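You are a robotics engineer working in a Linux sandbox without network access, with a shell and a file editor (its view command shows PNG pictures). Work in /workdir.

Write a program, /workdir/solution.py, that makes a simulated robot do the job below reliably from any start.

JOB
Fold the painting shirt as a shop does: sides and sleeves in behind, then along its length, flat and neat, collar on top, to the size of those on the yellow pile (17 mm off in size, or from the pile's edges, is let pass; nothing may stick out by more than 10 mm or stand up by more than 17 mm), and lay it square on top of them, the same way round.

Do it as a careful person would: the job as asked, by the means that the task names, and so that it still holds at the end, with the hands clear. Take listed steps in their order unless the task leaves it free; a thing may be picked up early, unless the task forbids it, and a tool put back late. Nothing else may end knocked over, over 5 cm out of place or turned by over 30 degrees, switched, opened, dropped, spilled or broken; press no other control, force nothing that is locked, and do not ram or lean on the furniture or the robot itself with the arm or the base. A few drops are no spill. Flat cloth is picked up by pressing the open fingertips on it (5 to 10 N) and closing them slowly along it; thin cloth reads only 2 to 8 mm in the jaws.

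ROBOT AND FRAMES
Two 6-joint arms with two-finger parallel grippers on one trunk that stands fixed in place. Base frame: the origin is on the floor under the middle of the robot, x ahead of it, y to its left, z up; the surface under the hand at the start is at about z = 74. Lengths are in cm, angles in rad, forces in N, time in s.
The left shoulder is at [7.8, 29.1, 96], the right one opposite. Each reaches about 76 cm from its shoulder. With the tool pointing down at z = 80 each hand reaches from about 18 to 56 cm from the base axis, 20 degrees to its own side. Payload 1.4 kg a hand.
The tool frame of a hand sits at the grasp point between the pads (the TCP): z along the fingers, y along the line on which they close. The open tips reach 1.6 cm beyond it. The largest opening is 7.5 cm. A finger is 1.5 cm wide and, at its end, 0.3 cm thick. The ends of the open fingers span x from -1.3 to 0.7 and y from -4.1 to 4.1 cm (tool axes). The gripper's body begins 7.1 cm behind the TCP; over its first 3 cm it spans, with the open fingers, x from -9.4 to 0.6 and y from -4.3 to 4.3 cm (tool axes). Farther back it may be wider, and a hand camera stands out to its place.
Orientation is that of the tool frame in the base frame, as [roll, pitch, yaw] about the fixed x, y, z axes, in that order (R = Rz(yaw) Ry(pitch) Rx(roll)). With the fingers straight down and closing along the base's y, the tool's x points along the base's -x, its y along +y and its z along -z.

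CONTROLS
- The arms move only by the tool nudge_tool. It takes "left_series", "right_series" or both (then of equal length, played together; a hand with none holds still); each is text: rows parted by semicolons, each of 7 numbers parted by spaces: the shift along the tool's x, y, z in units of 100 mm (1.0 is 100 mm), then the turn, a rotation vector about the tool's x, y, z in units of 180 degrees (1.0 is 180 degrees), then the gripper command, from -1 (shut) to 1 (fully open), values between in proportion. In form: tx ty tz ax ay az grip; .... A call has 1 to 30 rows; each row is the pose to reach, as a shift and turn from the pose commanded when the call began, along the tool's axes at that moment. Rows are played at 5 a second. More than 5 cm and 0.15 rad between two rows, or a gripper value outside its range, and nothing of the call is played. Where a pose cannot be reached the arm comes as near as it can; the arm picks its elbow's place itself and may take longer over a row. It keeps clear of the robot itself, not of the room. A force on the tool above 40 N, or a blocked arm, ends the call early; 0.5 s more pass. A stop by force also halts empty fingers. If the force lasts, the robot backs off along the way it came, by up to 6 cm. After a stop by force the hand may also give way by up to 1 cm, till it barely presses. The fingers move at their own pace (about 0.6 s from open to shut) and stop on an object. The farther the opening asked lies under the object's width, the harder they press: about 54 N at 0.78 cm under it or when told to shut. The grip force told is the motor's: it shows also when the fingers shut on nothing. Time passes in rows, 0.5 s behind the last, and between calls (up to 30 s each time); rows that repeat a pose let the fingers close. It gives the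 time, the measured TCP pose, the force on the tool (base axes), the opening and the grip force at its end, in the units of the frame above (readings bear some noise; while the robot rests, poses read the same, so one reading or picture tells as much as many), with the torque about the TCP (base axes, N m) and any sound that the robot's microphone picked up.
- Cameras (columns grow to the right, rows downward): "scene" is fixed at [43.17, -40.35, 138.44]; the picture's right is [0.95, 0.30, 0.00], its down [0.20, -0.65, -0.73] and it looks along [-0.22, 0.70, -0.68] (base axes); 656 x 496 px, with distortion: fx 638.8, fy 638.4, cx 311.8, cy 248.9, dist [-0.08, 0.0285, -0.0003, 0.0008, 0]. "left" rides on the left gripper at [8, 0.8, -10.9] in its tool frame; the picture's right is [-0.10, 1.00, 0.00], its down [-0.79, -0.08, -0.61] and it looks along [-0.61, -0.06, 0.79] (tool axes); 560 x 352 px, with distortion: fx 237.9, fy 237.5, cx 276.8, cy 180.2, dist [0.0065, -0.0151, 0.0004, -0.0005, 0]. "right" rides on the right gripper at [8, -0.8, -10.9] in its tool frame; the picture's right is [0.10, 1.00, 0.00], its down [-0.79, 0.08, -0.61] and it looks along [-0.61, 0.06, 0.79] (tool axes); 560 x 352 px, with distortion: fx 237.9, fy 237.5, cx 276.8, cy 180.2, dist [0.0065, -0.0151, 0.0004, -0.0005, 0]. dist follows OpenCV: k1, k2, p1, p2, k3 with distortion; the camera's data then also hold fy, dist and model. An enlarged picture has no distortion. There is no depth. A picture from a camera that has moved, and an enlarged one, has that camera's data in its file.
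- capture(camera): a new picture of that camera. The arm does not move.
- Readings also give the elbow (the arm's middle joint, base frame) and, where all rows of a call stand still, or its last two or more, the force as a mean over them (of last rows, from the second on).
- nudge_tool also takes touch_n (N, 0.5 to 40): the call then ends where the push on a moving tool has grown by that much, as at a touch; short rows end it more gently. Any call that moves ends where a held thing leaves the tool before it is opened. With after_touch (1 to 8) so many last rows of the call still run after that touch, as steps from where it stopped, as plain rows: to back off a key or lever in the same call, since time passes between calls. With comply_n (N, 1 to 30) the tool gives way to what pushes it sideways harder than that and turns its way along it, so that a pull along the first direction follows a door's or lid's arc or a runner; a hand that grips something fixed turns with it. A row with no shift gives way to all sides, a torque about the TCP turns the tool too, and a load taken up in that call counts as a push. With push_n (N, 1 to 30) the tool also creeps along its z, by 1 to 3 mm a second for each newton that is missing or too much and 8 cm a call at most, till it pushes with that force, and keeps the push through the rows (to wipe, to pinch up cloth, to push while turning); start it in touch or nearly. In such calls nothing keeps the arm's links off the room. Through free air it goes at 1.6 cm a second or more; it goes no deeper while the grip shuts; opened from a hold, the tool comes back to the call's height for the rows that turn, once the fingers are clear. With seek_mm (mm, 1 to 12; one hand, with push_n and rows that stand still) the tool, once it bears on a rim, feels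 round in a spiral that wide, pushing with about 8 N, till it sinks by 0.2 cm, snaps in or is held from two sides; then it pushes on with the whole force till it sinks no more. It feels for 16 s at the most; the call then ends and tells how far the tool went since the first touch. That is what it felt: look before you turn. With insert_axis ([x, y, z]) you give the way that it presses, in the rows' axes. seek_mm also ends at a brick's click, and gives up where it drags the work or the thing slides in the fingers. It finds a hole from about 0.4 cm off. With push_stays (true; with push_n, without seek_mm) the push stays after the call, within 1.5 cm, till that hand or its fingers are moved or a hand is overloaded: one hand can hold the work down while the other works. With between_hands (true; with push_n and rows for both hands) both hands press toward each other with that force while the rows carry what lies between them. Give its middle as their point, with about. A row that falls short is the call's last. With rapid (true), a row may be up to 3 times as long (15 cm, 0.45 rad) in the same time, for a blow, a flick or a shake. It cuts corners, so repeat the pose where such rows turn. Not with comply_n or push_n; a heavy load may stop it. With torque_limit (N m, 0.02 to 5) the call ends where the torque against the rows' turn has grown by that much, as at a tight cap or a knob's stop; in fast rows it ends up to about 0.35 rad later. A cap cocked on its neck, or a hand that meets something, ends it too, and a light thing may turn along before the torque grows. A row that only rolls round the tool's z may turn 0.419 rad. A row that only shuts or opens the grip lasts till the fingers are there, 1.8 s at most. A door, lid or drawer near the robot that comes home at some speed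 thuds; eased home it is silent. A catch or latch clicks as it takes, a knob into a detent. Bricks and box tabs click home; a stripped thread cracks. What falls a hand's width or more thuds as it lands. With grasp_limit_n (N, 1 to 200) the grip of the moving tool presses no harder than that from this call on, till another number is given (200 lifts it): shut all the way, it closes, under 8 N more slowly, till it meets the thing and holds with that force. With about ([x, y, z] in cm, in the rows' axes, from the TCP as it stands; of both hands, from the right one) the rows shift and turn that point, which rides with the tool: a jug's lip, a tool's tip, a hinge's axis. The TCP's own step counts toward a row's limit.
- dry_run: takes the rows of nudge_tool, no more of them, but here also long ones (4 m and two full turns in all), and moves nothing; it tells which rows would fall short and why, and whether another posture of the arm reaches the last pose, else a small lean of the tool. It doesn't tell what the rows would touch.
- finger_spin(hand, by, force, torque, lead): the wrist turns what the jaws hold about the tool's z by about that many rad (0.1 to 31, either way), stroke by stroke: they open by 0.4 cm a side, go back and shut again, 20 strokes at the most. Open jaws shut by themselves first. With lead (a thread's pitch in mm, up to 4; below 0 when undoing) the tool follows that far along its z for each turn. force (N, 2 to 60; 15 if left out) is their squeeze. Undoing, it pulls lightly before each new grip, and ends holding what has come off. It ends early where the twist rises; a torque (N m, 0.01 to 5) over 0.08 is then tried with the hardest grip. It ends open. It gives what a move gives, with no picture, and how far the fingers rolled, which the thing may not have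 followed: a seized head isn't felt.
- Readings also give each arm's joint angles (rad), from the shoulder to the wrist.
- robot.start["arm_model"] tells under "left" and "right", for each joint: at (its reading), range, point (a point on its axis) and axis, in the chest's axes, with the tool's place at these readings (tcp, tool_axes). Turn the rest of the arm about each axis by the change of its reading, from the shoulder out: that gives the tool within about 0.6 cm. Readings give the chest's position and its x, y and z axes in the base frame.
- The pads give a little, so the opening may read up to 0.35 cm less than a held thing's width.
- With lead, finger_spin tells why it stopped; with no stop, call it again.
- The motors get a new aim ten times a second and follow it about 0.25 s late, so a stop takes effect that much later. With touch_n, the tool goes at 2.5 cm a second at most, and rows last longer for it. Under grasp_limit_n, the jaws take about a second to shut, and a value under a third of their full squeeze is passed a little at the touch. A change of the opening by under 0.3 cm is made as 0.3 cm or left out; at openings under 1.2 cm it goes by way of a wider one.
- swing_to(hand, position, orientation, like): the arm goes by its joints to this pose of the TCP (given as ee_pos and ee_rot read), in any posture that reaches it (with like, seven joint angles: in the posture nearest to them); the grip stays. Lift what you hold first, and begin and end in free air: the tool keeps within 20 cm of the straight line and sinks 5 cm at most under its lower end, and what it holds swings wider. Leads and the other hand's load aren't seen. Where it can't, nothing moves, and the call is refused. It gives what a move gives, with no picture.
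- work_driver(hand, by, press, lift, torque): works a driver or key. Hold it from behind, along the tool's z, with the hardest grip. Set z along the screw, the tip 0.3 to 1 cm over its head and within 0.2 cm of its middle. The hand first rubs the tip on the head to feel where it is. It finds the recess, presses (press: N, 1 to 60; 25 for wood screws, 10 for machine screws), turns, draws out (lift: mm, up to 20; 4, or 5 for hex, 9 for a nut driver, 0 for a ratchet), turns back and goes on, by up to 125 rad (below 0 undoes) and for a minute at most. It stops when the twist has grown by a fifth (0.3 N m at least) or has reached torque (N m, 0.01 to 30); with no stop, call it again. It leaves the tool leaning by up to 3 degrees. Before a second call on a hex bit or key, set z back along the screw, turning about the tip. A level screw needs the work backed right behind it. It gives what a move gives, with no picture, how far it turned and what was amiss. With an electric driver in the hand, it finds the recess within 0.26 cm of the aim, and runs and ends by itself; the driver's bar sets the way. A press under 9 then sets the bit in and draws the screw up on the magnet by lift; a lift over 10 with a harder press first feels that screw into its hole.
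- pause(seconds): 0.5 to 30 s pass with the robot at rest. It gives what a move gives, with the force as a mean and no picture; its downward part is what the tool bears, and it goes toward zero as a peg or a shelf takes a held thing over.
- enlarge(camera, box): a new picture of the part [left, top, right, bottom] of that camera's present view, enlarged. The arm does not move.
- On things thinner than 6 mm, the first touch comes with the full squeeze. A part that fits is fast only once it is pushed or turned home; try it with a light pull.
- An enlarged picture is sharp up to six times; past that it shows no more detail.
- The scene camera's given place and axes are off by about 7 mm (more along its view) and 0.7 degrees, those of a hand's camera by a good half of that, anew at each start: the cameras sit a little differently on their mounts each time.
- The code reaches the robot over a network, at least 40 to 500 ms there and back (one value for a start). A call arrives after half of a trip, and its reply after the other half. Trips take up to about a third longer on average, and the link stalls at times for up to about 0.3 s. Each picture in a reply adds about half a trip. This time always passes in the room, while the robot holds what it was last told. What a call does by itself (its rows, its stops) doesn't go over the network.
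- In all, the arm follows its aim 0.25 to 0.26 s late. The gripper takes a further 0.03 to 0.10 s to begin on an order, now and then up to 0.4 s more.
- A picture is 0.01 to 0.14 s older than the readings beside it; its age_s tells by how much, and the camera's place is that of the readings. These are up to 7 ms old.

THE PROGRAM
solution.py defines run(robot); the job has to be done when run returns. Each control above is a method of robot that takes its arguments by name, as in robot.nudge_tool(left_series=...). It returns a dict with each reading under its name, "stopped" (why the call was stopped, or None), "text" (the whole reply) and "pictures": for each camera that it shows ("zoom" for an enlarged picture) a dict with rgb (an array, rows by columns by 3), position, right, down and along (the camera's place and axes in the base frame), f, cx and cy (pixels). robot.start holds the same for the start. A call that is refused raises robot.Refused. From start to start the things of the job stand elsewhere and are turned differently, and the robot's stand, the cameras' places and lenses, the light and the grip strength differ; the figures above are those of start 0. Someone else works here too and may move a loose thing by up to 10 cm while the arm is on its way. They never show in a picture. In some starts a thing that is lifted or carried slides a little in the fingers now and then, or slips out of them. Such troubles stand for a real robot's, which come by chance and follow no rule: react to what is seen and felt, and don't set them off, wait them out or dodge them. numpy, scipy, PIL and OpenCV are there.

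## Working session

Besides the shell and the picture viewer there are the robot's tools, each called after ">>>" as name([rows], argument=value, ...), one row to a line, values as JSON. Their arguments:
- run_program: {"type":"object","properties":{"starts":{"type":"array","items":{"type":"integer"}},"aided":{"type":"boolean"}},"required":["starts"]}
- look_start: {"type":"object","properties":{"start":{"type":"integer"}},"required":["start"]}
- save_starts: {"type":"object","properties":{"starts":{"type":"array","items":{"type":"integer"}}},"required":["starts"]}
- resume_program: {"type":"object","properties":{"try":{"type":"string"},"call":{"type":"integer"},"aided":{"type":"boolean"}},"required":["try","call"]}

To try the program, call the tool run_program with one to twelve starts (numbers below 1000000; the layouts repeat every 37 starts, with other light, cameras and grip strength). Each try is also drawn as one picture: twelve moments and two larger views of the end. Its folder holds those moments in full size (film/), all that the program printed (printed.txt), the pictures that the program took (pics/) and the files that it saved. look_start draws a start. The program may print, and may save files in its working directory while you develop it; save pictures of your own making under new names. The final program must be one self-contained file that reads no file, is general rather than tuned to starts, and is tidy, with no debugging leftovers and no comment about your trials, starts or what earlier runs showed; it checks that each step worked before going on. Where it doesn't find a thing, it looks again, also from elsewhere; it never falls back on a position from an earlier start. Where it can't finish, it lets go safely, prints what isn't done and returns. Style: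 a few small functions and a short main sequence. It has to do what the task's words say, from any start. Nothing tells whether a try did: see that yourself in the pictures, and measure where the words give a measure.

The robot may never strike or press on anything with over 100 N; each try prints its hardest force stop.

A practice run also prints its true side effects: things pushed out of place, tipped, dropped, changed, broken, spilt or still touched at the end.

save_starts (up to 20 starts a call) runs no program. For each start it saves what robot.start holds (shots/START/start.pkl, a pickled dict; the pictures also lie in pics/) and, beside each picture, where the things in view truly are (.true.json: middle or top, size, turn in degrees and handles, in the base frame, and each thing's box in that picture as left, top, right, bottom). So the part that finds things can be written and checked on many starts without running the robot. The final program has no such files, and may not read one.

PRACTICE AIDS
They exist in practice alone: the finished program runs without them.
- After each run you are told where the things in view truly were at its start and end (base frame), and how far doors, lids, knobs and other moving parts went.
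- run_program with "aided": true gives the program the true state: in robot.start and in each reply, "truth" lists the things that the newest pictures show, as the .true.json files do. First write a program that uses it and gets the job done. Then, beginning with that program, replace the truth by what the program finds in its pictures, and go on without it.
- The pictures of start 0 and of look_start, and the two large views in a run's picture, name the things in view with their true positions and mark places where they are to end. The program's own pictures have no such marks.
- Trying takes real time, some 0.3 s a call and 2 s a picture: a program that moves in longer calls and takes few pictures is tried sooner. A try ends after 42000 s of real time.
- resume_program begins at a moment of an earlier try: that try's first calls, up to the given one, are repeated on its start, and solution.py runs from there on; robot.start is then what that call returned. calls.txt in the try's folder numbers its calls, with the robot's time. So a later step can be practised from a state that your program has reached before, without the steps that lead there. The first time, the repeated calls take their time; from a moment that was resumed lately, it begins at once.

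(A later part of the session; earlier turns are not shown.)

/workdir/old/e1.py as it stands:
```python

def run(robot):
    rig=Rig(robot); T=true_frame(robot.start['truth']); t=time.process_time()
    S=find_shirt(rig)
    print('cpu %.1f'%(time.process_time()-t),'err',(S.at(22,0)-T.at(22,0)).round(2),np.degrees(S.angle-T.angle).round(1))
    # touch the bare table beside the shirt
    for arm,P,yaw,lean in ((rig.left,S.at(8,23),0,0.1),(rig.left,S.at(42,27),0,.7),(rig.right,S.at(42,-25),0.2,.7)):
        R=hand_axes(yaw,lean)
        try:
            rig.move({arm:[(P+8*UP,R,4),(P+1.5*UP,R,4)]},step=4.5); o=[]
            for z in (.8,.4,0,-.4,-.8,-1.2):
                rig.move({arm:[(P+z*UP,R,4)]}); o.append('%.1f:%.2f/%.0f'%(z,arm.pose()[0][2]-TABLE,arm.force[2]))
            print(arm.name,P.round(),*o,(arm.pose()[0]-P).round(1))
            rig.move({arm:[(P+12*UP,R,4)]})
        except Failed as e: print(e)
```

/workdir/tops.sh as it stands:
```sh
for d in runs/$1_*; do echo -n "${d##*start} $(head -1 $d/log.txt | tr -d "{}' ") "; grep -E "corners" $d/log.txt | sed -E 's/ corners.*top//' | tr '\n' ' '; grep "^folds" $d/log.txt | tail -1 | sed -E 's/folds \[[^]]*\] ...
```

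```bash
cd /workdir && cat src/plan.py src/main.py src/e1.py src/dbg.py
```

```text
# ---------------------------------------------------------------- planning

# Balls that cover the hand (place in tool axes, radius) and the arm (link, along, above, radius).
HAND = np.array([(9, 0, -13.8, 1.9), (4, 0, -13.5, 1), (-1.5, 5, -8.8, 1.5), (-1.5, -5, -8.8, 1.5),
                 (-8.4, 3.5, -8.4, 2.1), (-8.4, -3.5, -8.4, 2.1), (-4.5, 0, -11, 3.5), (-4.6, 0, -18, 3.7)])
LINKS = np.array([(1, 11, 0, 3.7), (1, 16, 0, 3.7), (1, 21.5, 0.8, 5.2), (2, 1.5, 3.5, 7.5), (2, 11, 3, 3.8),
                  (2, 16, 2.5, 3.8), (2, 22, 0.8, 4.7), (3, 0.7, -0.3, 5.1), (3, 7.4, 3.1, 3.7), (3, 9.9, 2.3, 3.8)])
RADII = np.r_[HAND[:, 3], LINKS[:, 3]]


def balls(arm, joints, true=False):
    tip, axes, points = arm.chain(np.atleast_2d(joints), true * arm.errors)
    link = LINKS[:, 0].astype(int)
    along = unit(np.diff(points, axis=1))
    above = np.cross(along, unit(np.cross(UP, along[:, :1])))
    return np.concatenate([tip[:, None] + HAND[:, :3] @ axes.swapaxes(1, 2),
                           points[:, link] + along[:, link] * LINKS[:, 1:2] + above[:, link] * LINKS[:, 2:3]], 1)


def box_gaps(centres, low, high):
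    return np.linalg.norm(centres - np.clip(centres, low, high), axis=-1) - RADII


def arm_gaps(first, second):
    return (np.linalg.norm(first[:, :, None] - second[:, None], axis=3) - RADII).min(2) - RADII


def intrusion(rig, postures):
    """How much too near each ball is to the table, the wall, the pile, the trunk or the other arm."""
    read = [balls(arm, joints) for arm, joints in postures.items()]
    gaps = []
    for (arm, joints), centres in zip(postures.items(), read):
        true = balls(arm, joints, True)
        gaps += [true[..., 2] - RADII - TABLE - 1.2, 48 - true[..., 1] - RADII]
        if rig.pile:
            on_pile = np.concatenate([rig.pile.local(true), true[..., 2:]], axis=2)
            gaps += [box_gaps(on_pile, [-12, -10, 0], [12, 10, 78.2]) - 1.2]
        gaps += [box_gaps(points, [-20, -49, 0], [15, 49, 85.3]) - 2.3 for points in (true, centres)]
        gaps += [box_gaps(centres, [6, y, 0], [6, y, 97])[:, :count] - radius
                 for y, count, radius in ((30 * arm.side, len(HAND), 7), (-30 * arm.side, None, 9.5))]
    if len(read) == 2:
        apart = arm_gaps(*read)
        gaps += [apart - 2.2, 0.025 * (apart.min(1, keepdims=True) - 8)]
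    return np.maximum(-np.concatenate(gaps, axis=1), 0)


def reach(rig, goals, seeds, level=False):
    """Joints that bring each hand's fingertips to its goal (tip, axes), leaning as they must."""
    def miss(stack):
        postures = dict(zip(goals, np.split(stack, len(goals), axis=1)))
        terms = [8 * intrusion(rig, postures)]
        for arm, joints in postures.items():
            (tip, axes), (at, rot) = goals[arm], arm.true(joints)
            terms += [4 * (at - tip), (rot - axes)[..., 1] * ([6, 6, 80] if level else 3),
                      1.5 * (rot - axes)[..., 2], 60 * np.maximum(0.5 - joints[:, 2:3], 0)]
        return np.concatenate(terms + [0.15 * (stack - seed)], axis=1)
    seed = np.concatenate([seeds[arm] for arm in goals])
    low, high = np.concatenate([(arm.low + 0.04, arm.high - 0.04) for arm in goals], axis=1)
    best = minimise(miss, seed, low, high)
    return dict(zip(goals, np.split(best, len(goals)))), np.linalg.norm(miss(best[None])[0, :-len(seed)])


def first_guess(arm, tip, yaw):
    away = tip - arm.points[0]
    bearing = np.arctan2(away[1], away[0])
    roll = (yaw - bearing + np.pi) % (2 * np.pi) - np.pi
    return np.array([-arm.side * bearing, 0.8, 1.5, 0.7, 1.57, arm.side * roll])


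def between(keys, counts):
    """The first key, then the rows from each key to the next, counts of them each time."""
    return np.concatenate([keys[:1]] + [np.linspace(a, b, n + 1)[1:] for a, b, n in zip(keys, keys[1:], counts)])


def line(middle, yaw, tilt=0.0, taut=0.0):
    """A row of a plan: a line that the hands hold, pulling it taut by so much at each end."""
    return np.array([*middle, yaw, tilt, taut])


def line_goals(grips, row, aside=0.0):
    """Poses of the hands that hold the line at {arm: (offset from its middle, lean, roll)}."""
    *middle, yaw, tilt, taut = row
    return {arm: (middle + (offset + np.sign(offset) * taut) * heading(yaw) + [0, aside * arm.side, 0],
                  hand_axes(yaw, lean, tilt) @ turn(UP * roll)) for arm, (offset, lean, roll) in grips.items()}


def first_postures(rig, grips, row):
    """Postures for the first row, found by bringing the hands in from their own sides."""
    postures = {arm: first_guess(arm, tip, row[3] + grips[arm][2]) for arm, (tip, _) in line_goals(grips, row, 16).items()}
    for aside in (16, 8, 3, 0):
        postures, miss = reach(rig, line_goals(grips, row, aside), postures, level=aside < 5)
    return postures, miss


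def trace(rig, grips, rows, first, level):
    """Postures and misses along the rows; a row that came out badly is solved again from the next one."""
    steps = [first]
    for row in rows[1:]:
        steps.append(reach(rig, line_goals(grips, row), steps[-1][0], level))
    for i in range(len(rows) - 2, 0, -1):
        if steps[i][1] > steps[i + 1][1] + 0.5:
            again = reach(rig, line_goals(grips, rows[i]), steps[i + 1][0], level)
            steps[i] = min(steps[i], again, key=lambda step: step[1])
    return [postures for postures, _ in steps], np.array([miss for _, miss in steps])


def either_way(grips):
    """These grips {arm: (offset, lean)} with each hand either way round."""
    return [{arm: (*grips[arm], roll) for arm, roll in zip(grips, rolls)} for rolls in product((0, np.pi), repeat=len(grips))]


def holds(rig, row, choices):
    """(grips, postures, miss) for each choice of grips, the easiest first."""
    return sorted(((grips, *first_postures(rig, grips, row)) for grips in choices), key=lambda hold: hold[2])


def plan(rig, rows, choices, level=False):
    """The best path of postures along rows, among the choices of hold."""
    starts = holds(rig, rows[0], choices)
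    paths = [trace(rig, grips, rows, first, level) for grips, *first in starts if first[1] < starts[0][2] + 1]
    path, misses = min(paths, key=lambda found: found[1][0] + found[1].max() + found[1].mean())
    print('plan', len(paths), misses[0].round(1), misses.max().round(1), misses.argmax(), misses[-1].round(1), 'gap', len(path[0]) > 1 and np.min([arm_gaps(*[balls(a, q) for a, q in p.items()]).min() for p in path]).round(1))  #DEBUG
    if misses.max() > 8:
        raise Failed("the hands do not reach")
    return path


def shifted(postures, shift):
    return {arm: arm.shifted(joints, shift) for arm, joints in postures.items()}


def follow(rig, path, opening=0.0):
    """Move along path; where one arm comes after the other, in steps too short to catch it up."""
    steps = [{arm: arm.aim for arm in path[0]}]
    for postures in path:
        last, count = steps[-1], 1
        if len(postures) == 2:
            ends = [balls(arm, [last[arm], postures[arm]]) for arm in postures]
            gaps = arm_gaps(ends[0][[0, 1, 0, 1]], ends[1][[0, 1, 1, 0]]).min(1)
            count = int(np.clip(1 + 3.5 * (gaps[:2].min() - gaps.min()) / max(gaps[:2].min() - 1, 1), 1, 5))
        steps += [{arm: last[arm] + (postures[arm] - last[arm]) * (i + 1) / count for arm in last} for i in range(count)]
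    rig.play({arm: [(postures[arm], opening) for postures in steps[1:]] for arm in path[0]})


def travel(rig, arm, joints):
    """Swing to a posture, unless the way there comes too near something."""
    near = intrusion(rig, {arm: np.linspace(arm.aim, joints, 14)}).max(1)
    if near.max() > near[0] + 0.6:
        print('travel via', arm.name, arm.aim.round(2), joints.round(2))  #DEBUG
        return False
    try:
        rig.swing(arm, joints)
    except rig.robot.Refused as e:
        print('refused', arm.name, joints.round(2), str(e)[:200])  #DEBUG
        return False
    return True


def park(rig):
    for arm in rig.arms + rig.arms[:1]:
        if abs(arm.aim - PARKED).max() > 0.05:
            travel(rig, arm, PARKED)


def set_opening(rig, arms, opening):
    if any(arm.opening != opening for arm in arms):
        follow(rig, [{arm: arm.aim for arm in arms}], opening)


def approach(rig, poses, seeds, opening):
    """Bring the hands above these poses, each from its own side, the nearer one first."""
    set_opening(rig, poses, opening)
    for aside in (5, 10, 16):
        goals = {arm: (tip + [0, aside * arm.side, 9], axes) for arm, (tip, axes) in poses.items()}
        above = reach(rig, goals, seeds)[0]
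        if all(travel(rig, arm, above[arm]) for arm in sorted(poses, key=lambda arm: poses[arm][0][0])):
            return
    raise Failed("the hands found no way to the shirt")


def press(rig, touch, force, free, opening):
    """Press the open fingertips down from the postures in which they touch, until they bear this force."""
    push, rows = dict.fromkeys(touch, force), [touch]
    for _ in range(4):
        follow(rig, rows + [{arm: arm.pressing(touch[arm], push[arm]) for arm in touch}], opening)
        print('press', *['%s %.2f %.1f %.1f' % (a.name, push[a], a.pose()[0][2] - TABLE, a.force[2] - free[a]) for a in touch])  #DEBUG
        short = {arm: force - (arm.force[2] - free[arm]) for arm in touch}
        if max(short.values()) < 2.5:
            break
        push, rows = {arm: push[arm] + max(short[arm], 0) for arm in touch}, []


def pinch(rig, postures, opening, force, thickness):
    """Press the open fingertips on the cloth and close them along it, until they hold this much."""
    poses = {arm: arm.true(joints) for arm, joints in postures.items()}
    approach(rig, poses, postures, opening)
    follow(rig, [shifted(postures, height * UP) for height in (4, 2.5)], opening)
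    if disturbed(rig):
        raise Failed("something was moved")
    free = {arm: arm.force[2] for arm in postures}
    touch = {arm: arm.shifted(postures[arm], (poses[arm][0] - arm.pose()[0]) * [0.7, 0.7, 0] + 0.35 * UP)
             for arm in postures}
    widths = np.r_[np.arange(opening, 0, -0.7)[1:], 0]
    for harder in (0, 2, 4):
        press(rig, touch, force + harder, free, opening)
        try:
            rig.play({arm: [(arm.shifted(arm.aim, UP * 0.03 * (i % 2)), width) for i, width in enumerate(widths, 1)]
                      for arm in touch})
        except Failed:
            continue
        print('shut', rig.t, *['%s %.2f %s' % (a.name, a.width, (a.pose()[0] - poses[a][0]).round(1)) for a in postures])  #DEBUG
        touch = {arm: joints for arm, joints in touch.items() if arm.width < thickness}
        if not touch:
            break
    check_hold(rig)


def check_hold(rig):
    if min(arm.width for arm in rig.arms) < EMPTY:
        raise Failed("a hand holds no cloth")


def withdraw(rig):
    """Open the hands where they are, lift them clear and park them."""
    arms = [arm for arm in rig.arms if abs(arm.aim - PARKED).max() > 0.05]
    for lift in (0, 5, 7) if arms else ():
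        aims = {arm: arm.aim for arm in arms}
        goals = {arm: (arm.true(arm.aim)[0] + lift * UP, arm.true(arm.aim)[1]) for arm in arms}
        try:
            follow(rig, [reach(rig, goals, aims)[0] if lift else aims], max(3, *(arm.opening for arm in arms)))
        except (Failed, rig.robot.Refused):
            continue
    park(rig)


def release(rig, path, opening):
    try:
        follow(rig, path, opening)
    except Failed:
        withdraw(rig)


def attempt(rig, step, *arguments):
    """Do a step and park the hands; if it fails, let go first. Tells whether it went through."""
    try:
        step(rig, *arguments)
    except (Failed, rig.robot.Refused) as error:
        print("Drawing back:", error)
        withdraw(rig)
        return False
    park(rig)
    return True


# ----------------------------------------------------------------- the job

@contextmanager
def safely(rig, job):
    try:
        yield
    except (Failed, rig.robot.Refused) as error:
        print("Not done: %s; %s." % (job, error))
        withdraw(rig)


def run(robot):
    rig, home = Rig(robot), None
    with safely(rig, "folding the shirt onto the pile"):
        shirt = Shirt(find_shirt(rig), {})
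        find_pile(rig, shirt)
        side = first_side(rig, shirt)
        TAG[0] = 'A'  #DEBUG
        shirt = fold_side(rig, shirt, side, FIRST_CREASE)
        report_shirt(shirt.place); TAG[0] = 'B'  #DEBUG
        shirt = fold_side(rig, shirt, -side, SECOND_CREASE)
        report_shirt(shirt.place); TAG[0] = 'N'  #DEBUG
        find_pile(rig, shirt)
        home = rig.pile
        fold_onto_pile(rig, shirt)
        shirt = None
        check(rig, 'C')  #DEBUG
        attempt(rig, pat)
        TAG[0] = 'E'  #DEBUG
        inspect(rig)
    extra(rig); TAG[0] = 'D'  #DEBUG
    if home:
        with safely(rig, "putting the pile back"):
            put_pile_back(rig, shirt, home)

V={}
BASE=dict(drag=(3.7,2.4),high=18,low=(4,3.3),sw=4,span=16.5,cg=3.85,FIRST_CREASE=(8.3,8.4),SECOND_CREASE=(7.5,8.1))
VAR={k:{} for k in (4,7,20,1,2,5,8,9,10,13,15,16)}
def check(rig,tag):
    TAG[0]=tag; look_down(rig,[rig.right],rig.pile.at(0,0,5),(.7,-.7)); report_shirt(rig.pile)
def extra(rig): rig.pile and report_shirt(rig.pile)
main=run
def run(robot):
    robot=spy(robot); V.update(BASE); V.update(VAR.get(layout(robot),{})); print(VAR.get(layout(robot))); globals().update({k:v for k,v in V.items() if k.isupper()}); t=time.time()
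    main(robot); print('real',time.time()-t)


import pickle, time, builtins
def true_frame(truth):
    s=[t for t in truth if t['name']=='painting shirt'][0]
    c=np.array(s['own_corners']); hm=(c[0]+c[1])/2; v=c[3]-c[2]+c[0]-c[1]
    return Frame(hm[0],hm[1],np.arctan2(-v[0],v[1]))
LAY=[(44.9,9.9),(42.0,-0.6),(46.4,-3.0),(43.5,-10.2),(51.6,15.1),(52.3,-6.6),(46.9,5.5),(44.4,13.0),(47.2,1.3),(44.8,6.5),(43.8,2.5),(46.8,12.1),(42.5,4.7),(49.1,2.1),(47.1,0.0),(46.0,-1.4),(46.9,1.8),(46.2,0.1),(52.3,10.9),(50.9,6.9),(42.2,13.9),(50.7,8.5),(45.9,0.9),(43.9,2.6),(47.0,6.8),(43.1,6.0),(43.3,2.0),(46.9,2.2),(43.6,4.6),(43.9,6.9),(43.3,-2.7),(46.0,4.4),(45.7,1.2),(47.6,-4.3),(43.5,11.2),(52.8,6.2),(50.1,7.1)]
def layout(robot):
    s=[t for t in robot.start['truth'] if t['name']=='painting shirt'][0]
    return int(np.linalg.norm(np.array(LAY)-s['centre'][:2],axis=1).argmin())
def print(*a):
    with open('log.txt','a') as f: builtins.print(*a,file=f)
TAG=['P']; TRUTH=[[]]
def spy(robot):
    class R:
        def __getattr__(s,k): return getattr(robot,k)
        def capture(s,**k):
            r=robot.capture(**k)
            if k['camera']!='scene': TRUTH[0]=r.get('truth',[])
            return r
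    return R()
def slabs(T):
    return [Frame(*t['centre'][:2],np.radians(t['yaw']+90)) for t in sorted([t for t in T if t['name'].startswith('folded')],key=lambda t:t['centre'][2])]
def fmt(v): return '(%.1f %.1f %.0f)'%(v[0],v[1],np.degrees(v[2]))
def snap(rig,tag,cams=('scene','left','right')):
    for c in cams: cv2.imwrite('s_%s_%s.png'%(tag,c),rig.robot.capture(camera=c)['pictures'][c]['rgb'][...,::-1])
def keep(rig,views,target,tag=None):
    for v in views: v.picture['target']=target; v.picture['truth']=TRUTH[0]
    pickle.dump([(v.camera(),v.picture) for v in views],open('views_%s.pkl'%(tag or TAG[0]),'wb'))
def report_pile(rig,p,miss):
    T=slabs(TRUTH[0]); print('pile',TAG[0],fmt(p.values()),'miss %.2f'%miss,'err',T and fmt(T[-1].way_to(p)),'lower',len(T)>1 and fmt(T[1].way_to(T[0])))
def report_shirt(F):
    for t in TRUTH[0]:
        if t['name']=='painting shirt': print(TAG[0],'corners',F.local(np.array(t['own_corners']+[t['neck']])).round(1).tolist(),'top',t['top_z'])
def save(rig,**k):
    pickle.dump(dict(arms=[vars(a) for a in rig.arms],pile=rig.pile.values(),**k),open('state_%s.pkl'%TAG[0],'wb')); print(TAG[0],'ends at',rig.t)
def resume_rig(robot):
    rig=Rig.__new__(Rig); rig.robot=robot; st=pickle.loads(STATE); rig.arms=[]
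    for d in st['arms']:
        a=Arm.__new__(Arm); vars(a).update(d); a.read(robot.start); rig.arms.append(a)
    rig.left,rig.right=rig.arms; rig.t=0; rig.pile=Frame(*st['pile'])
    return rig,st
def sides(rig,F,tag,z=9.5):
    o=[]
    for a,b in ((rig.left,-np.pi/2),(rig.right,np.pi/2)):
        P,m=min((first_postures(rig,{a:(0,l,0)},line(F.at(0,a.side*19,z),F.angle+b)) for l in (1.15,)),key=lambda f:f[1])
        up=reach(rig,{a:(a.true(P[a])[0]+14*UP,a.true(P[a])[1])},P)[0]
        if m<1.5 and travel(rig,a,up[a]):
            follow(rig,[P],OPEN); v=View(rig,a); o.append((v.camera(),v.picture)); follow(rig,[up],OPEN); park(rig)
    pickle.dump((o,F.values()),open('side_%s.pkl'%tag,'wb'))
```

```bash
cd /workdir && cat src/see.py
```

```text
# ----------------------------------------------------------------- finding

def look(rig, arm, postures):
    views = [View(rig, arm) for joints in postures if travel(rig, arm, joints)]
    park(rig)
    return views


def look_down(rig, arms, target, bearings):
    set_opening(rig, arms, OPEN)
    views = [view for arm in arms
             for view in look(rig, arm, [arm.solve_top_view(target, bearing, 50) for bearing in bearings])]
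    if not views:
        raise Failed("no camera could be brought over the table")
    keep(rig, views, target)  #DEBUG
    rig.scene = scene_masks(rig)
    return views


def rough_place(points, outline):
    """The frame in which this outline meets the most edge points."""
    size = 200
    cells = np.round(points[:, :2] + [40, 100]).astype(int)
    cells = cells[((cells >= 0) & (cells < size)).all(1)]
    empty = np.ones((size, size), bool)
    empty[cells[:, 0], cells[:, 1]] = False
    near = np.exp(-(ndi.distance_transform_edt(empty) / 2.0) ** 2).astype(np.float32)
    best = []
    for angle in np.arange(-180, 180, 4) * DEGREE:
        corners = outline @ turn(UP * angle)[:2, :2].T + 50
        stencil = cv2.polylines(np.zeros((101, 101), np.float32),
                                [np.int32(corners[:, ::-1].round())], True, 1.0)
        score = cv2.filter2D(near, -1, stencil / stencil.sum(), borderType=cv2.BORDER_CONSTANT)
        x, y = np.unravel_index(score.argmax(), score.shape)
        best.append((score.max(), x - 40.0, y - 100.0, angle))
    return Frame(*max(best)[1:])


def outline_miss(sights, camera, frame):
    """How far each line of sight misses the spread shirt's outline, in hand-camera pixels."""
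    points = on_plane(sights, camera, CLOTH)
    return outside(frame.local(points), OUTLINE) * 240 / np.linalg.norm(points - camera[0], axis=1)


def calibrate(rig, views, shirt):
    """Fit the spread shirt's place and the errors of both arms; also gives the median miss."""
    def view_term(view):
        sights = thin(view.edges[abs(outline_miss(view.edges, view.camera(), shirt)) < 40], 60)
        return lambda x: outline_miss(sights, view.camera(x[3:27] + np.r_[x[27:], np.zeros(18)]), Frame(*x[:3]))

    def tip_term(arm):
        sights = fingertip_sights([view.picture for view in views if view.arm is arm])

        def miss(x):
            seen = (np.array([[0.3, -3.9, 0], [0.3, 3.9, 0]]) - arm.eye - x[:3]) @ turn(x[3:]) @ arm.view
            return 240 * (seen[:, :2] / seen[:, 2:] - sights[:, :2]).ravel()
        return miss

    own = {arm: 3 + 24 * i + np.arange(24) for i, arm in enumerate(rig.arms)}
    terms = [(np.r_[0:3, own[view.arm], 51 + 6 * i:57 + 6 * i], view_term(view)) for i, view in enumerate(views)]
    terms += [(own[arm][12:18], tip_term(arm)) for arm in rig.arms]
    play = np.tile(DEGREE * np.array([0.17, 0.12, 0.17, 0.27, 0.18, 0.25]), len(views))
    x = robust_fit(terms, np.r_[shirt.values(), USUAL_ERRORS, USUAL_ERRORS, 0 * play],
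                   np.r_[50, 50, 1, ERROR_SPREAD, ERROR_SPREAD, play], (20, 10, 5, 3, 2, 1.5, 1.5))
    for arm in rig.arms:
        arm.errors = x[own[arm]]
        print(arm.name, ((arm.errors - USUAL_ERRORS) / ERROR_SPREAD).round(1).tolist())  #DEBUG
    print("miss", np.round([np.median(abs(f(x[i]))) for i, f in terms], 1).tolist(), np.std(x[51:] / play).round(2))  #DEBUG
    return Frame(*x[:3]), np.median(abs(np.concatenate([term(x[index]) for index, term in terms])))


def find_shirt(rig):
    """Look at the spread shirt from many postures, which also tells the errors of both arms."""
    points = [on_plane(edge_sights(p), given_pose(p), CLOTH) for p in rig.robot.start["pictures"].values()]
    shirt = rough_place(np.concatenate(points), OUTLINE)
    park(rig)
    for _ in range(3):
        middle, views = shirt.at(23, 0), []
        for arm in rig.arms:
            views += look(rig, arm, [arm.solve_view(middle + [-back, out * arm.side, up], middle, roll)
                                     for back, out, up, roll in OUTLOOKS])
        if min(sum(view.arm is arm and len(view.edges) > 100 for view in views) for arm in rig.arms) >= 5:
            shirt, miss = calibrate(rig, views, shirt)
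            if miss < 1.5:
                return shirt
        views = look_down(rig, rig.arms, np.array([42.0, 0.0, TABLE]), (0.0, np.pi / 2))
        shirt = rough_place(edge_points(views, CLOTH), OUTLINE)
    raise Failed("the spread shirt was not found")


def fit_pile(views, top, layers):
    """The place of the pile's top shirt, near top, and how far the outline misses."""
    heights = LAYERS[:layers]
    eyes = eye_points(views, heights[-1] + 0.5, top.origin)
    close = outside(top.local(edge_points(views, heights[-1])), FOLDED) < 4
    if eyes is None or close.sum() < 100:
        return top, np.inf
    points = [edge_points(views, height)[close] for height in heights]

    def places(x):
        return [Frame(*x[:3]).moved(*offset) for offset in x[3:].reshape(-1, 3)] + [Frame(*x[:3])]

    def edge_miss(x):
        return np.min([outside(place.local(p), FOLDED) for place, p in zip(places(x), points)], axis=0)

    def eye_miss(x):
        return np.tile(Frame(*x).local(eyes.mean(0)) - FOLDED_EYES, 30)

    x = robust_fit([(np.arange(3 * layers), edge_miss), (np.arange(3), eye_miss)],
                   np.r_[top.values(), [0, 0, 0] * (layers - 1)],
                   np.r_[5, 5, 0.3, [0.25, 0.25, 0.015] * (layers - 1)], (3, 2, 1, 1, 0.5, 0.5))
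    return Frame(*x[:3]), np.minimum(abs(edge_miss(x)), 1.5).mean()


def nearer_arm(rig, point):
    return rig.left if point[1] > 0 else rig.right


def find_pile(rig, shirt):
    """Look for the pile where it is expected, then round the table. With no shirt, that lies on it."""
    layers = 2 if shirt else 3
    for spot in ([rig.pile.origin] if rig.pile else []) + list(PILE_SEARCH):
        for _ in range(3):
            views = look_down(rig, [nearer_arm(rig, spot)], spot + 4 * UP, (0.7, -0.7))
            points = edge_points(views, LAYERS[layers - 1])
            if shirt:
                points = points[outside(shirt.place.local(edge_points(views, CLOTH)), shirt.outline()) > 2]
            x, y, angle = rough_place(points, FOLDED).values()
            angles = angle % (np.pi / 2) + np.arange(-2, 2) * np.pi / 2
            if rig.pile:
                angles = [max(angles, key=lambda angle: np.cos(angle - rig.pile.angle))]
            pile, miss = min((fit_pile(views, Frame(x, y, angle), layers) for angle in angles), key=lambda fit: fit[1])
            report_pile(rig, pile, miss)  #DEBUG
            if miss > 0.9:
                break
            spot, last = pile.origin, spot
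            if np.linalg.norm(spot - last) < 4:
                rig.pile = pile
                return
    raise Failed("the pile was not found")


class Shirt:
    """Where the shirt lies (origin in the middle of the hem), and how far in its sides are folded."""

    def __init__(self, place, folds):
        self.place, self.folds = place, folds

    def outline(self):
        def half(fold):
            if fold is None:
                return HALF
            return np.r_[[(0, fold[0]), (44.2 - 0.395 * (fold[1] - 6.4), fold[1])], HALF[5:]]
        return np.r_[half(self.folds.get(1)), (half(self.folds.get(-1))[:-1] * [1, -1])[::-1]]


def fit_shirt(views, points, guess):
    """The shirt, folded like guess, that best meets these edge points, and how far it misses."""
    def shirt(x):
        return Shirt(Frame(*x[:3]), dict(zip(guess.folds, x[3:].reshape(-1, 2))))

    def edge_miss(x):
        return outside(shirt(x).place.local(points), shirt(x).outline())

    def eye_miss(x):
        return np.tile(Frame(*x).local(eyes.mean(0)) - EYES, 100)

    x = np.r_[guess.place.values(), np.ravel(list(guess.folds.values()))]
    points = points[edge_miss(x) < 6]
    eyes = eye_points(views, CLOTH + 0.4 * len(guess.folds), guess.place.at(*EYES))
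    if eyes is None or len(points) < 100:
        return guess, np.inf
    x = robust_fit([(np.arange(len(x)), edge_miss), (np.arange(3), eye_miss)], x,
                   np.r_[5, 5, 0.2, [2] * (len(x) - 3)], (4, 3, 2, 1, 1, 0.5, 0.5))
    print('folds', x[:2].round(1), np.degrees(x[2]).round(1), list(guess.folds), x[3:].round(1), 'eyes', Frame(*x[:3]).local(eyes.mean(0)).round(1), np.percentile(edge_miss(x), [2, 25, 75, 98]).round(1))  #DEBUG
    return shirt(x), np.minimum(abs(edge_miss(x)), 3).mean()


def measure_shirt(rig, expected):
    """Look at the shirt from above; if it is not where it was expected, look again where it is."""
    for _ in range(3):
        views = look_down(rig, rig.arms, expected.place.at(22, 0), (expected.place.angle + np.pi / 2,))
        points = edge_points(views, CLOTH + 0.2 * len(expected.folds))
        points = points[outside(rig.pile.local(edge_points(views, LAYERS[0])), FOLDED) > 4]
        shirt, miss = fit_shirt(views, points, expected)
        if miss < 0.9:
            return shirt
        expected = Shirt(rough_place(points, expected.outline()), expected.folds)
    raise Failed("the shirt does not lie flat")
```

```bash
cd /workdir && ls runs | tail -14 && ls runs/033_*340* runs/033_*340*/pics | head -100 && cat all.sh fin.py ed.py mock.py
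```

```text
032_start329
032_start332
033_start334
033_start335
033_start337
033_start338
033_start340
033_start341
033_start342
033_start343
033_start346
033_start348
033_start349
033_start353
runs/033_start340:
calls.txt
film
film.png
log.txt
pics
printed.txt
solution.py
state_N.pkl
views_A.pkl
views_B.pkl
views_C.pkl
views_E.pkl
views_L.pkl
views_N.pkl
views_P.pkl

runs/033_start340/pics:
000_left.json
000_left.png
000_right.json
000_right.png
000_scene.json
000_scene.png
004_left.json
004_left.png
007_left.json
007_left.png
009_left.json
009_left.png
011_left.json
011_left.png
013_left.json
013_left.png
016_left.json
016_left.png
018_left.json
018_left.png
020_left.json
020_left.png
024_right.json
024_right.png
026_right.json
026_right.png
028_right.json
028_right.png
030_right.json
030_right.png
033_right.json
033_right.png
035_right.json
035_right.png
037_right.json
037_right.png
039_right.json
039_right.png
042_right.json
042_right.png
045_right.json
045_right.png
047_right.json
047_right.png
050_scene.json
050_scene.png
052_right.json
052_right.png
054_right.json
054_right.png
056_scene.json
056_scene.png
062_scene.json
062_scene.png
076_left.json
076_left.png
079_right.json
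079_right.png
081_scene.json
081_scene.png
087_scene.json
087_scene.png
100_left.json
100_left.png
103_right.json
103_right.png
105_scene.json
105_scene.png
107_right.json
107_right.png
109_right.json
109_right.png
111_scene.json
111_scene.png
117_scene.json
117_scene.png
125_right.json
125_right.png
127_right.json
127_right.png
134_right.json
134_right.png
export OMP_NUM_THREADS=1
python fin.py $1 E 6 9; python crop.py $1 B 12 -1 0 3.93; python crop.py $1 A 12 -1 0 3.93; python - <<'P'
import cv2,numpy as np
I=[cv2.imread('/workdir/pics/%s.png'%t) for t in 'ABC']; w=max(i.shape[1] for i in I)
cv2.imwrite('/workdir/pics/ALL.png',np.vstack([np.pad(i,((0,0),(0,w-i.shape[1]),(0,0))) for i in I]))
P
python cor.py $1 E; bash tops.sh $1 | cut -d' ' -f1,3-
for d in runs/$1_*; do echo -n "${d##*start} "; grep -h -E "^inspect|^owl|^Drawing|^Not" $d/log.txt | cut -c1-110| tr '\n' ' '; echo; done; date
"fin.py RUN TAG [cols] [k]: rectified views of the shirt on the pile, with its sizes"
import sys,glob,pickle,cv2,numpy as np,re
import solution as s
from scipy import ndimage as ndi
def rect(cam,p,F,z,k,h):
    eye,view=cam; a,b=np.meshgrid(-np.arange(-h,h,1/k),-np.arange(-h+1,h-1,1/k),indexing='ij')
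    X=F.origin+a[...,None]*F.u+b[...,None]*F.v; X[...,2]=z
    Y=(X-eye)@view; n=Y[...,:2]/np.maximum(Y[...,2:],1e-3); r=np.minimum((n*n).sum(-1),3); d=p['dist']; n=n*(1+d[0]*r+d[1]*r*r)[...,None]
    return cv2.remap(p['rgb'][...,::-1].copy(),np.float32(n[...,0]*p['f']+p['cx']),np.float32(n[...,1]*p['fy']+p['cy']),cv2.INTER_CUBIC)
if __name__=='__main__':
    A=sys.argv; ims=[]; cols=int(A[3]) if len(A)>3 else 6; k=float(A[4]) if len(A)>4 else 9; h=15
    for f in sorted(glob.glob(f'/workdir/runs/{A[1]}_*/views_{A[2]}.pkl')):
        V=pickle.load(open(f,'rb')); d=f.rsplit('/',1)[0]; F=s.Frame(*pickle.load(open(d+'/state_N.pkl','rb'))['pile'])
        R=[rect(c,p,F,79.3,k,h) for c,p in V]; im=R[0].copy(); hole=ndi.binary_dilation(im.sum(2)==0,iterations=4); im[hole]=R[-1][hole]
        cv2.rectangle(im,(int((h-1-9.45)*k),int((h-11.45)*k)),(int((h-1+9.45)*k),int((h+11.45)*k)),(0,0,255)); cv2.rectangle(im,(int((h-1-11.15)*k),int((h-13.15)*k)),(int((h-1+11.15)*k),int((h+13.15)*k)),(255,255,255))
        m=s.colours(dict(rgb=im[...,::-1]))[0]; m=ndi.binary_fill_holes(m); l=ndi.label(m)[0]; m=ndi.binary_erosion(l==l[int(h*k),int(h*k)])
        T=[t for t in V[0][1]['truth'] if t['name']=='painting shirt']; top=T[0]['top_z']-78.2 if T else 0
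        cv2.putText(im,'%s W%.1f L%.1f H%.1f'%(d.split('start')[-1],m.any(0).sum()/k,m.any(1).sum()/k,top),(2,12),0,.45,(0,0,0),1); ims.append(im)
    ims+=[ims[0]*0]*(-len(ims)%cols)
    cv2.imwrite('/workdir/pics/C.png',np.vstack([np.hstack(ims[i:i+cols]) for i in range(0,len(ims),cols)]))
def sub(p,a,b):
    p='/workdir/src/%s.py'%p; t=open(p).read(); assert t.count(a)==1,(p,a,t.count(a)); open(p,'w').write(t.replace(a,b))
def cut(p,a,z,b):
    p='/workdir/src/%s.py'%p; t=open(p).read(); i=t.index(a); j=t.index(z,i) if z else len(t); open(p,'w').write(t[:i]+b+t[j:])
"kinematic stand-in: checks that plans exist and rows are legal"
import solution as s, pickle, json, numpy as np, sys, os
class Mock:
    class Refused(Exception): pass
    def __init__(m,i):
        m.start=pickle.load(open(f'/workdir/shots/{i}/start.pkl','rb'))
        m.start['truth']=max((json.load(open(f'/workdir/shots/{i}/pics/000_{c}.true.json'))['things'] for c in ('scene','left','right')),key=len); m.t=0
        if len(m.start['truth'])<3: m.start['truth']+=[dict(name='folded',centre=[38,-46,z],yaw=-90) for z in (75,77)]
        s.TRUTH[0]=m.start['truth']; PILE[0]=s.slabs(m.start['truth'])[0]
    def swing_to(m,**k): m.t+=2; return dict(stopped=None,text='',t=m.t)
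    def nudge_tool(m,**k):
        for n,v in k.items():
            if 'series' in n:
                r=np.array([[0]*7]+[[float(x) for x in row.split()] for row in v.split(';')]); R=s.Rotation.from_rotvec(r[:,3:6]*np.pi)
                assert np.linalg.norm(np.diff(r[:,:3],axis=0),axis=1).max()<.5 and (R[1:]*R[:-1].inv()).magnitude().max()<.15 and abs(r[:,6]).max()<=1 and len(r)<=31
        m.t+=len(r)*.2+.5
        return dict(stopped=None,text='',t=m.t)
PILE=[0]
def take(rig,reply,moved):
    rig.t=reply['t']
    for a in rig.arms:
        a.joints=a.aim; a.force=np.array([0,0,max(0,20*(74.1-a.pose()[0][2]))]); a.width=max(a.opening,.6)
s.Rig.take=take
for k in 'snap keep save report_shirt report_pile'.split(): setattr(s,k,lambda *a,**k:None)
s.View=lambda rig,arm:1; s.check=s.inspect=s.sides=s.eye_points=s.scene_masks=s.disturbed=lambda *a:None
def fs(rig):
    S=s.true_frame(rig.robot.start['truth']); s.park(rig); m=S.at(23,0)
    for a in rig.arms: s.look(rig,a,[a.solve_view(m+[-b,o*a.side,u],m,r) for b,o,u,r in s.OUTLOOKS])
    return S
def fp(rig,shirt):
    s.look_down(rig,[rig.right],PILE[0].origin+4*s.UP,(.7,-.7)); rig.pile=PILE[0]
def ms(rig,e): s.look_down(rig,rig.arms,e.place.at(22,0),(e.place.angle+1.57,)); return e
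pp=s.push_pile
def push(rig,goal): pp(rig,goal); PILE[0]=goal
s.find_shirt=fs; s.find_pile=fp; s.measure_shirt=ms; s.push_pile=push
def pr(*a):
    if a[0]=='plan': print('%.1f/%.1f@%d'%a[2:5]+(' g%.0f'%a[7] if a[7] is not False else ''),end=' | ')
    elif str(a[0]) in ('FAIL','Drawing back:','push to','travel via') or str(a[0]).startswith('Not'): print(*a,end=' | ')
s.print=pr; s.lies_well=lambda r:True
if __name__=='__main__':
    for i in (map(int,sys.argv[1:]) if len(sys.argv)>1 else s.VAR): print('\n',i,end=' '); s.run(Mock(i))
```

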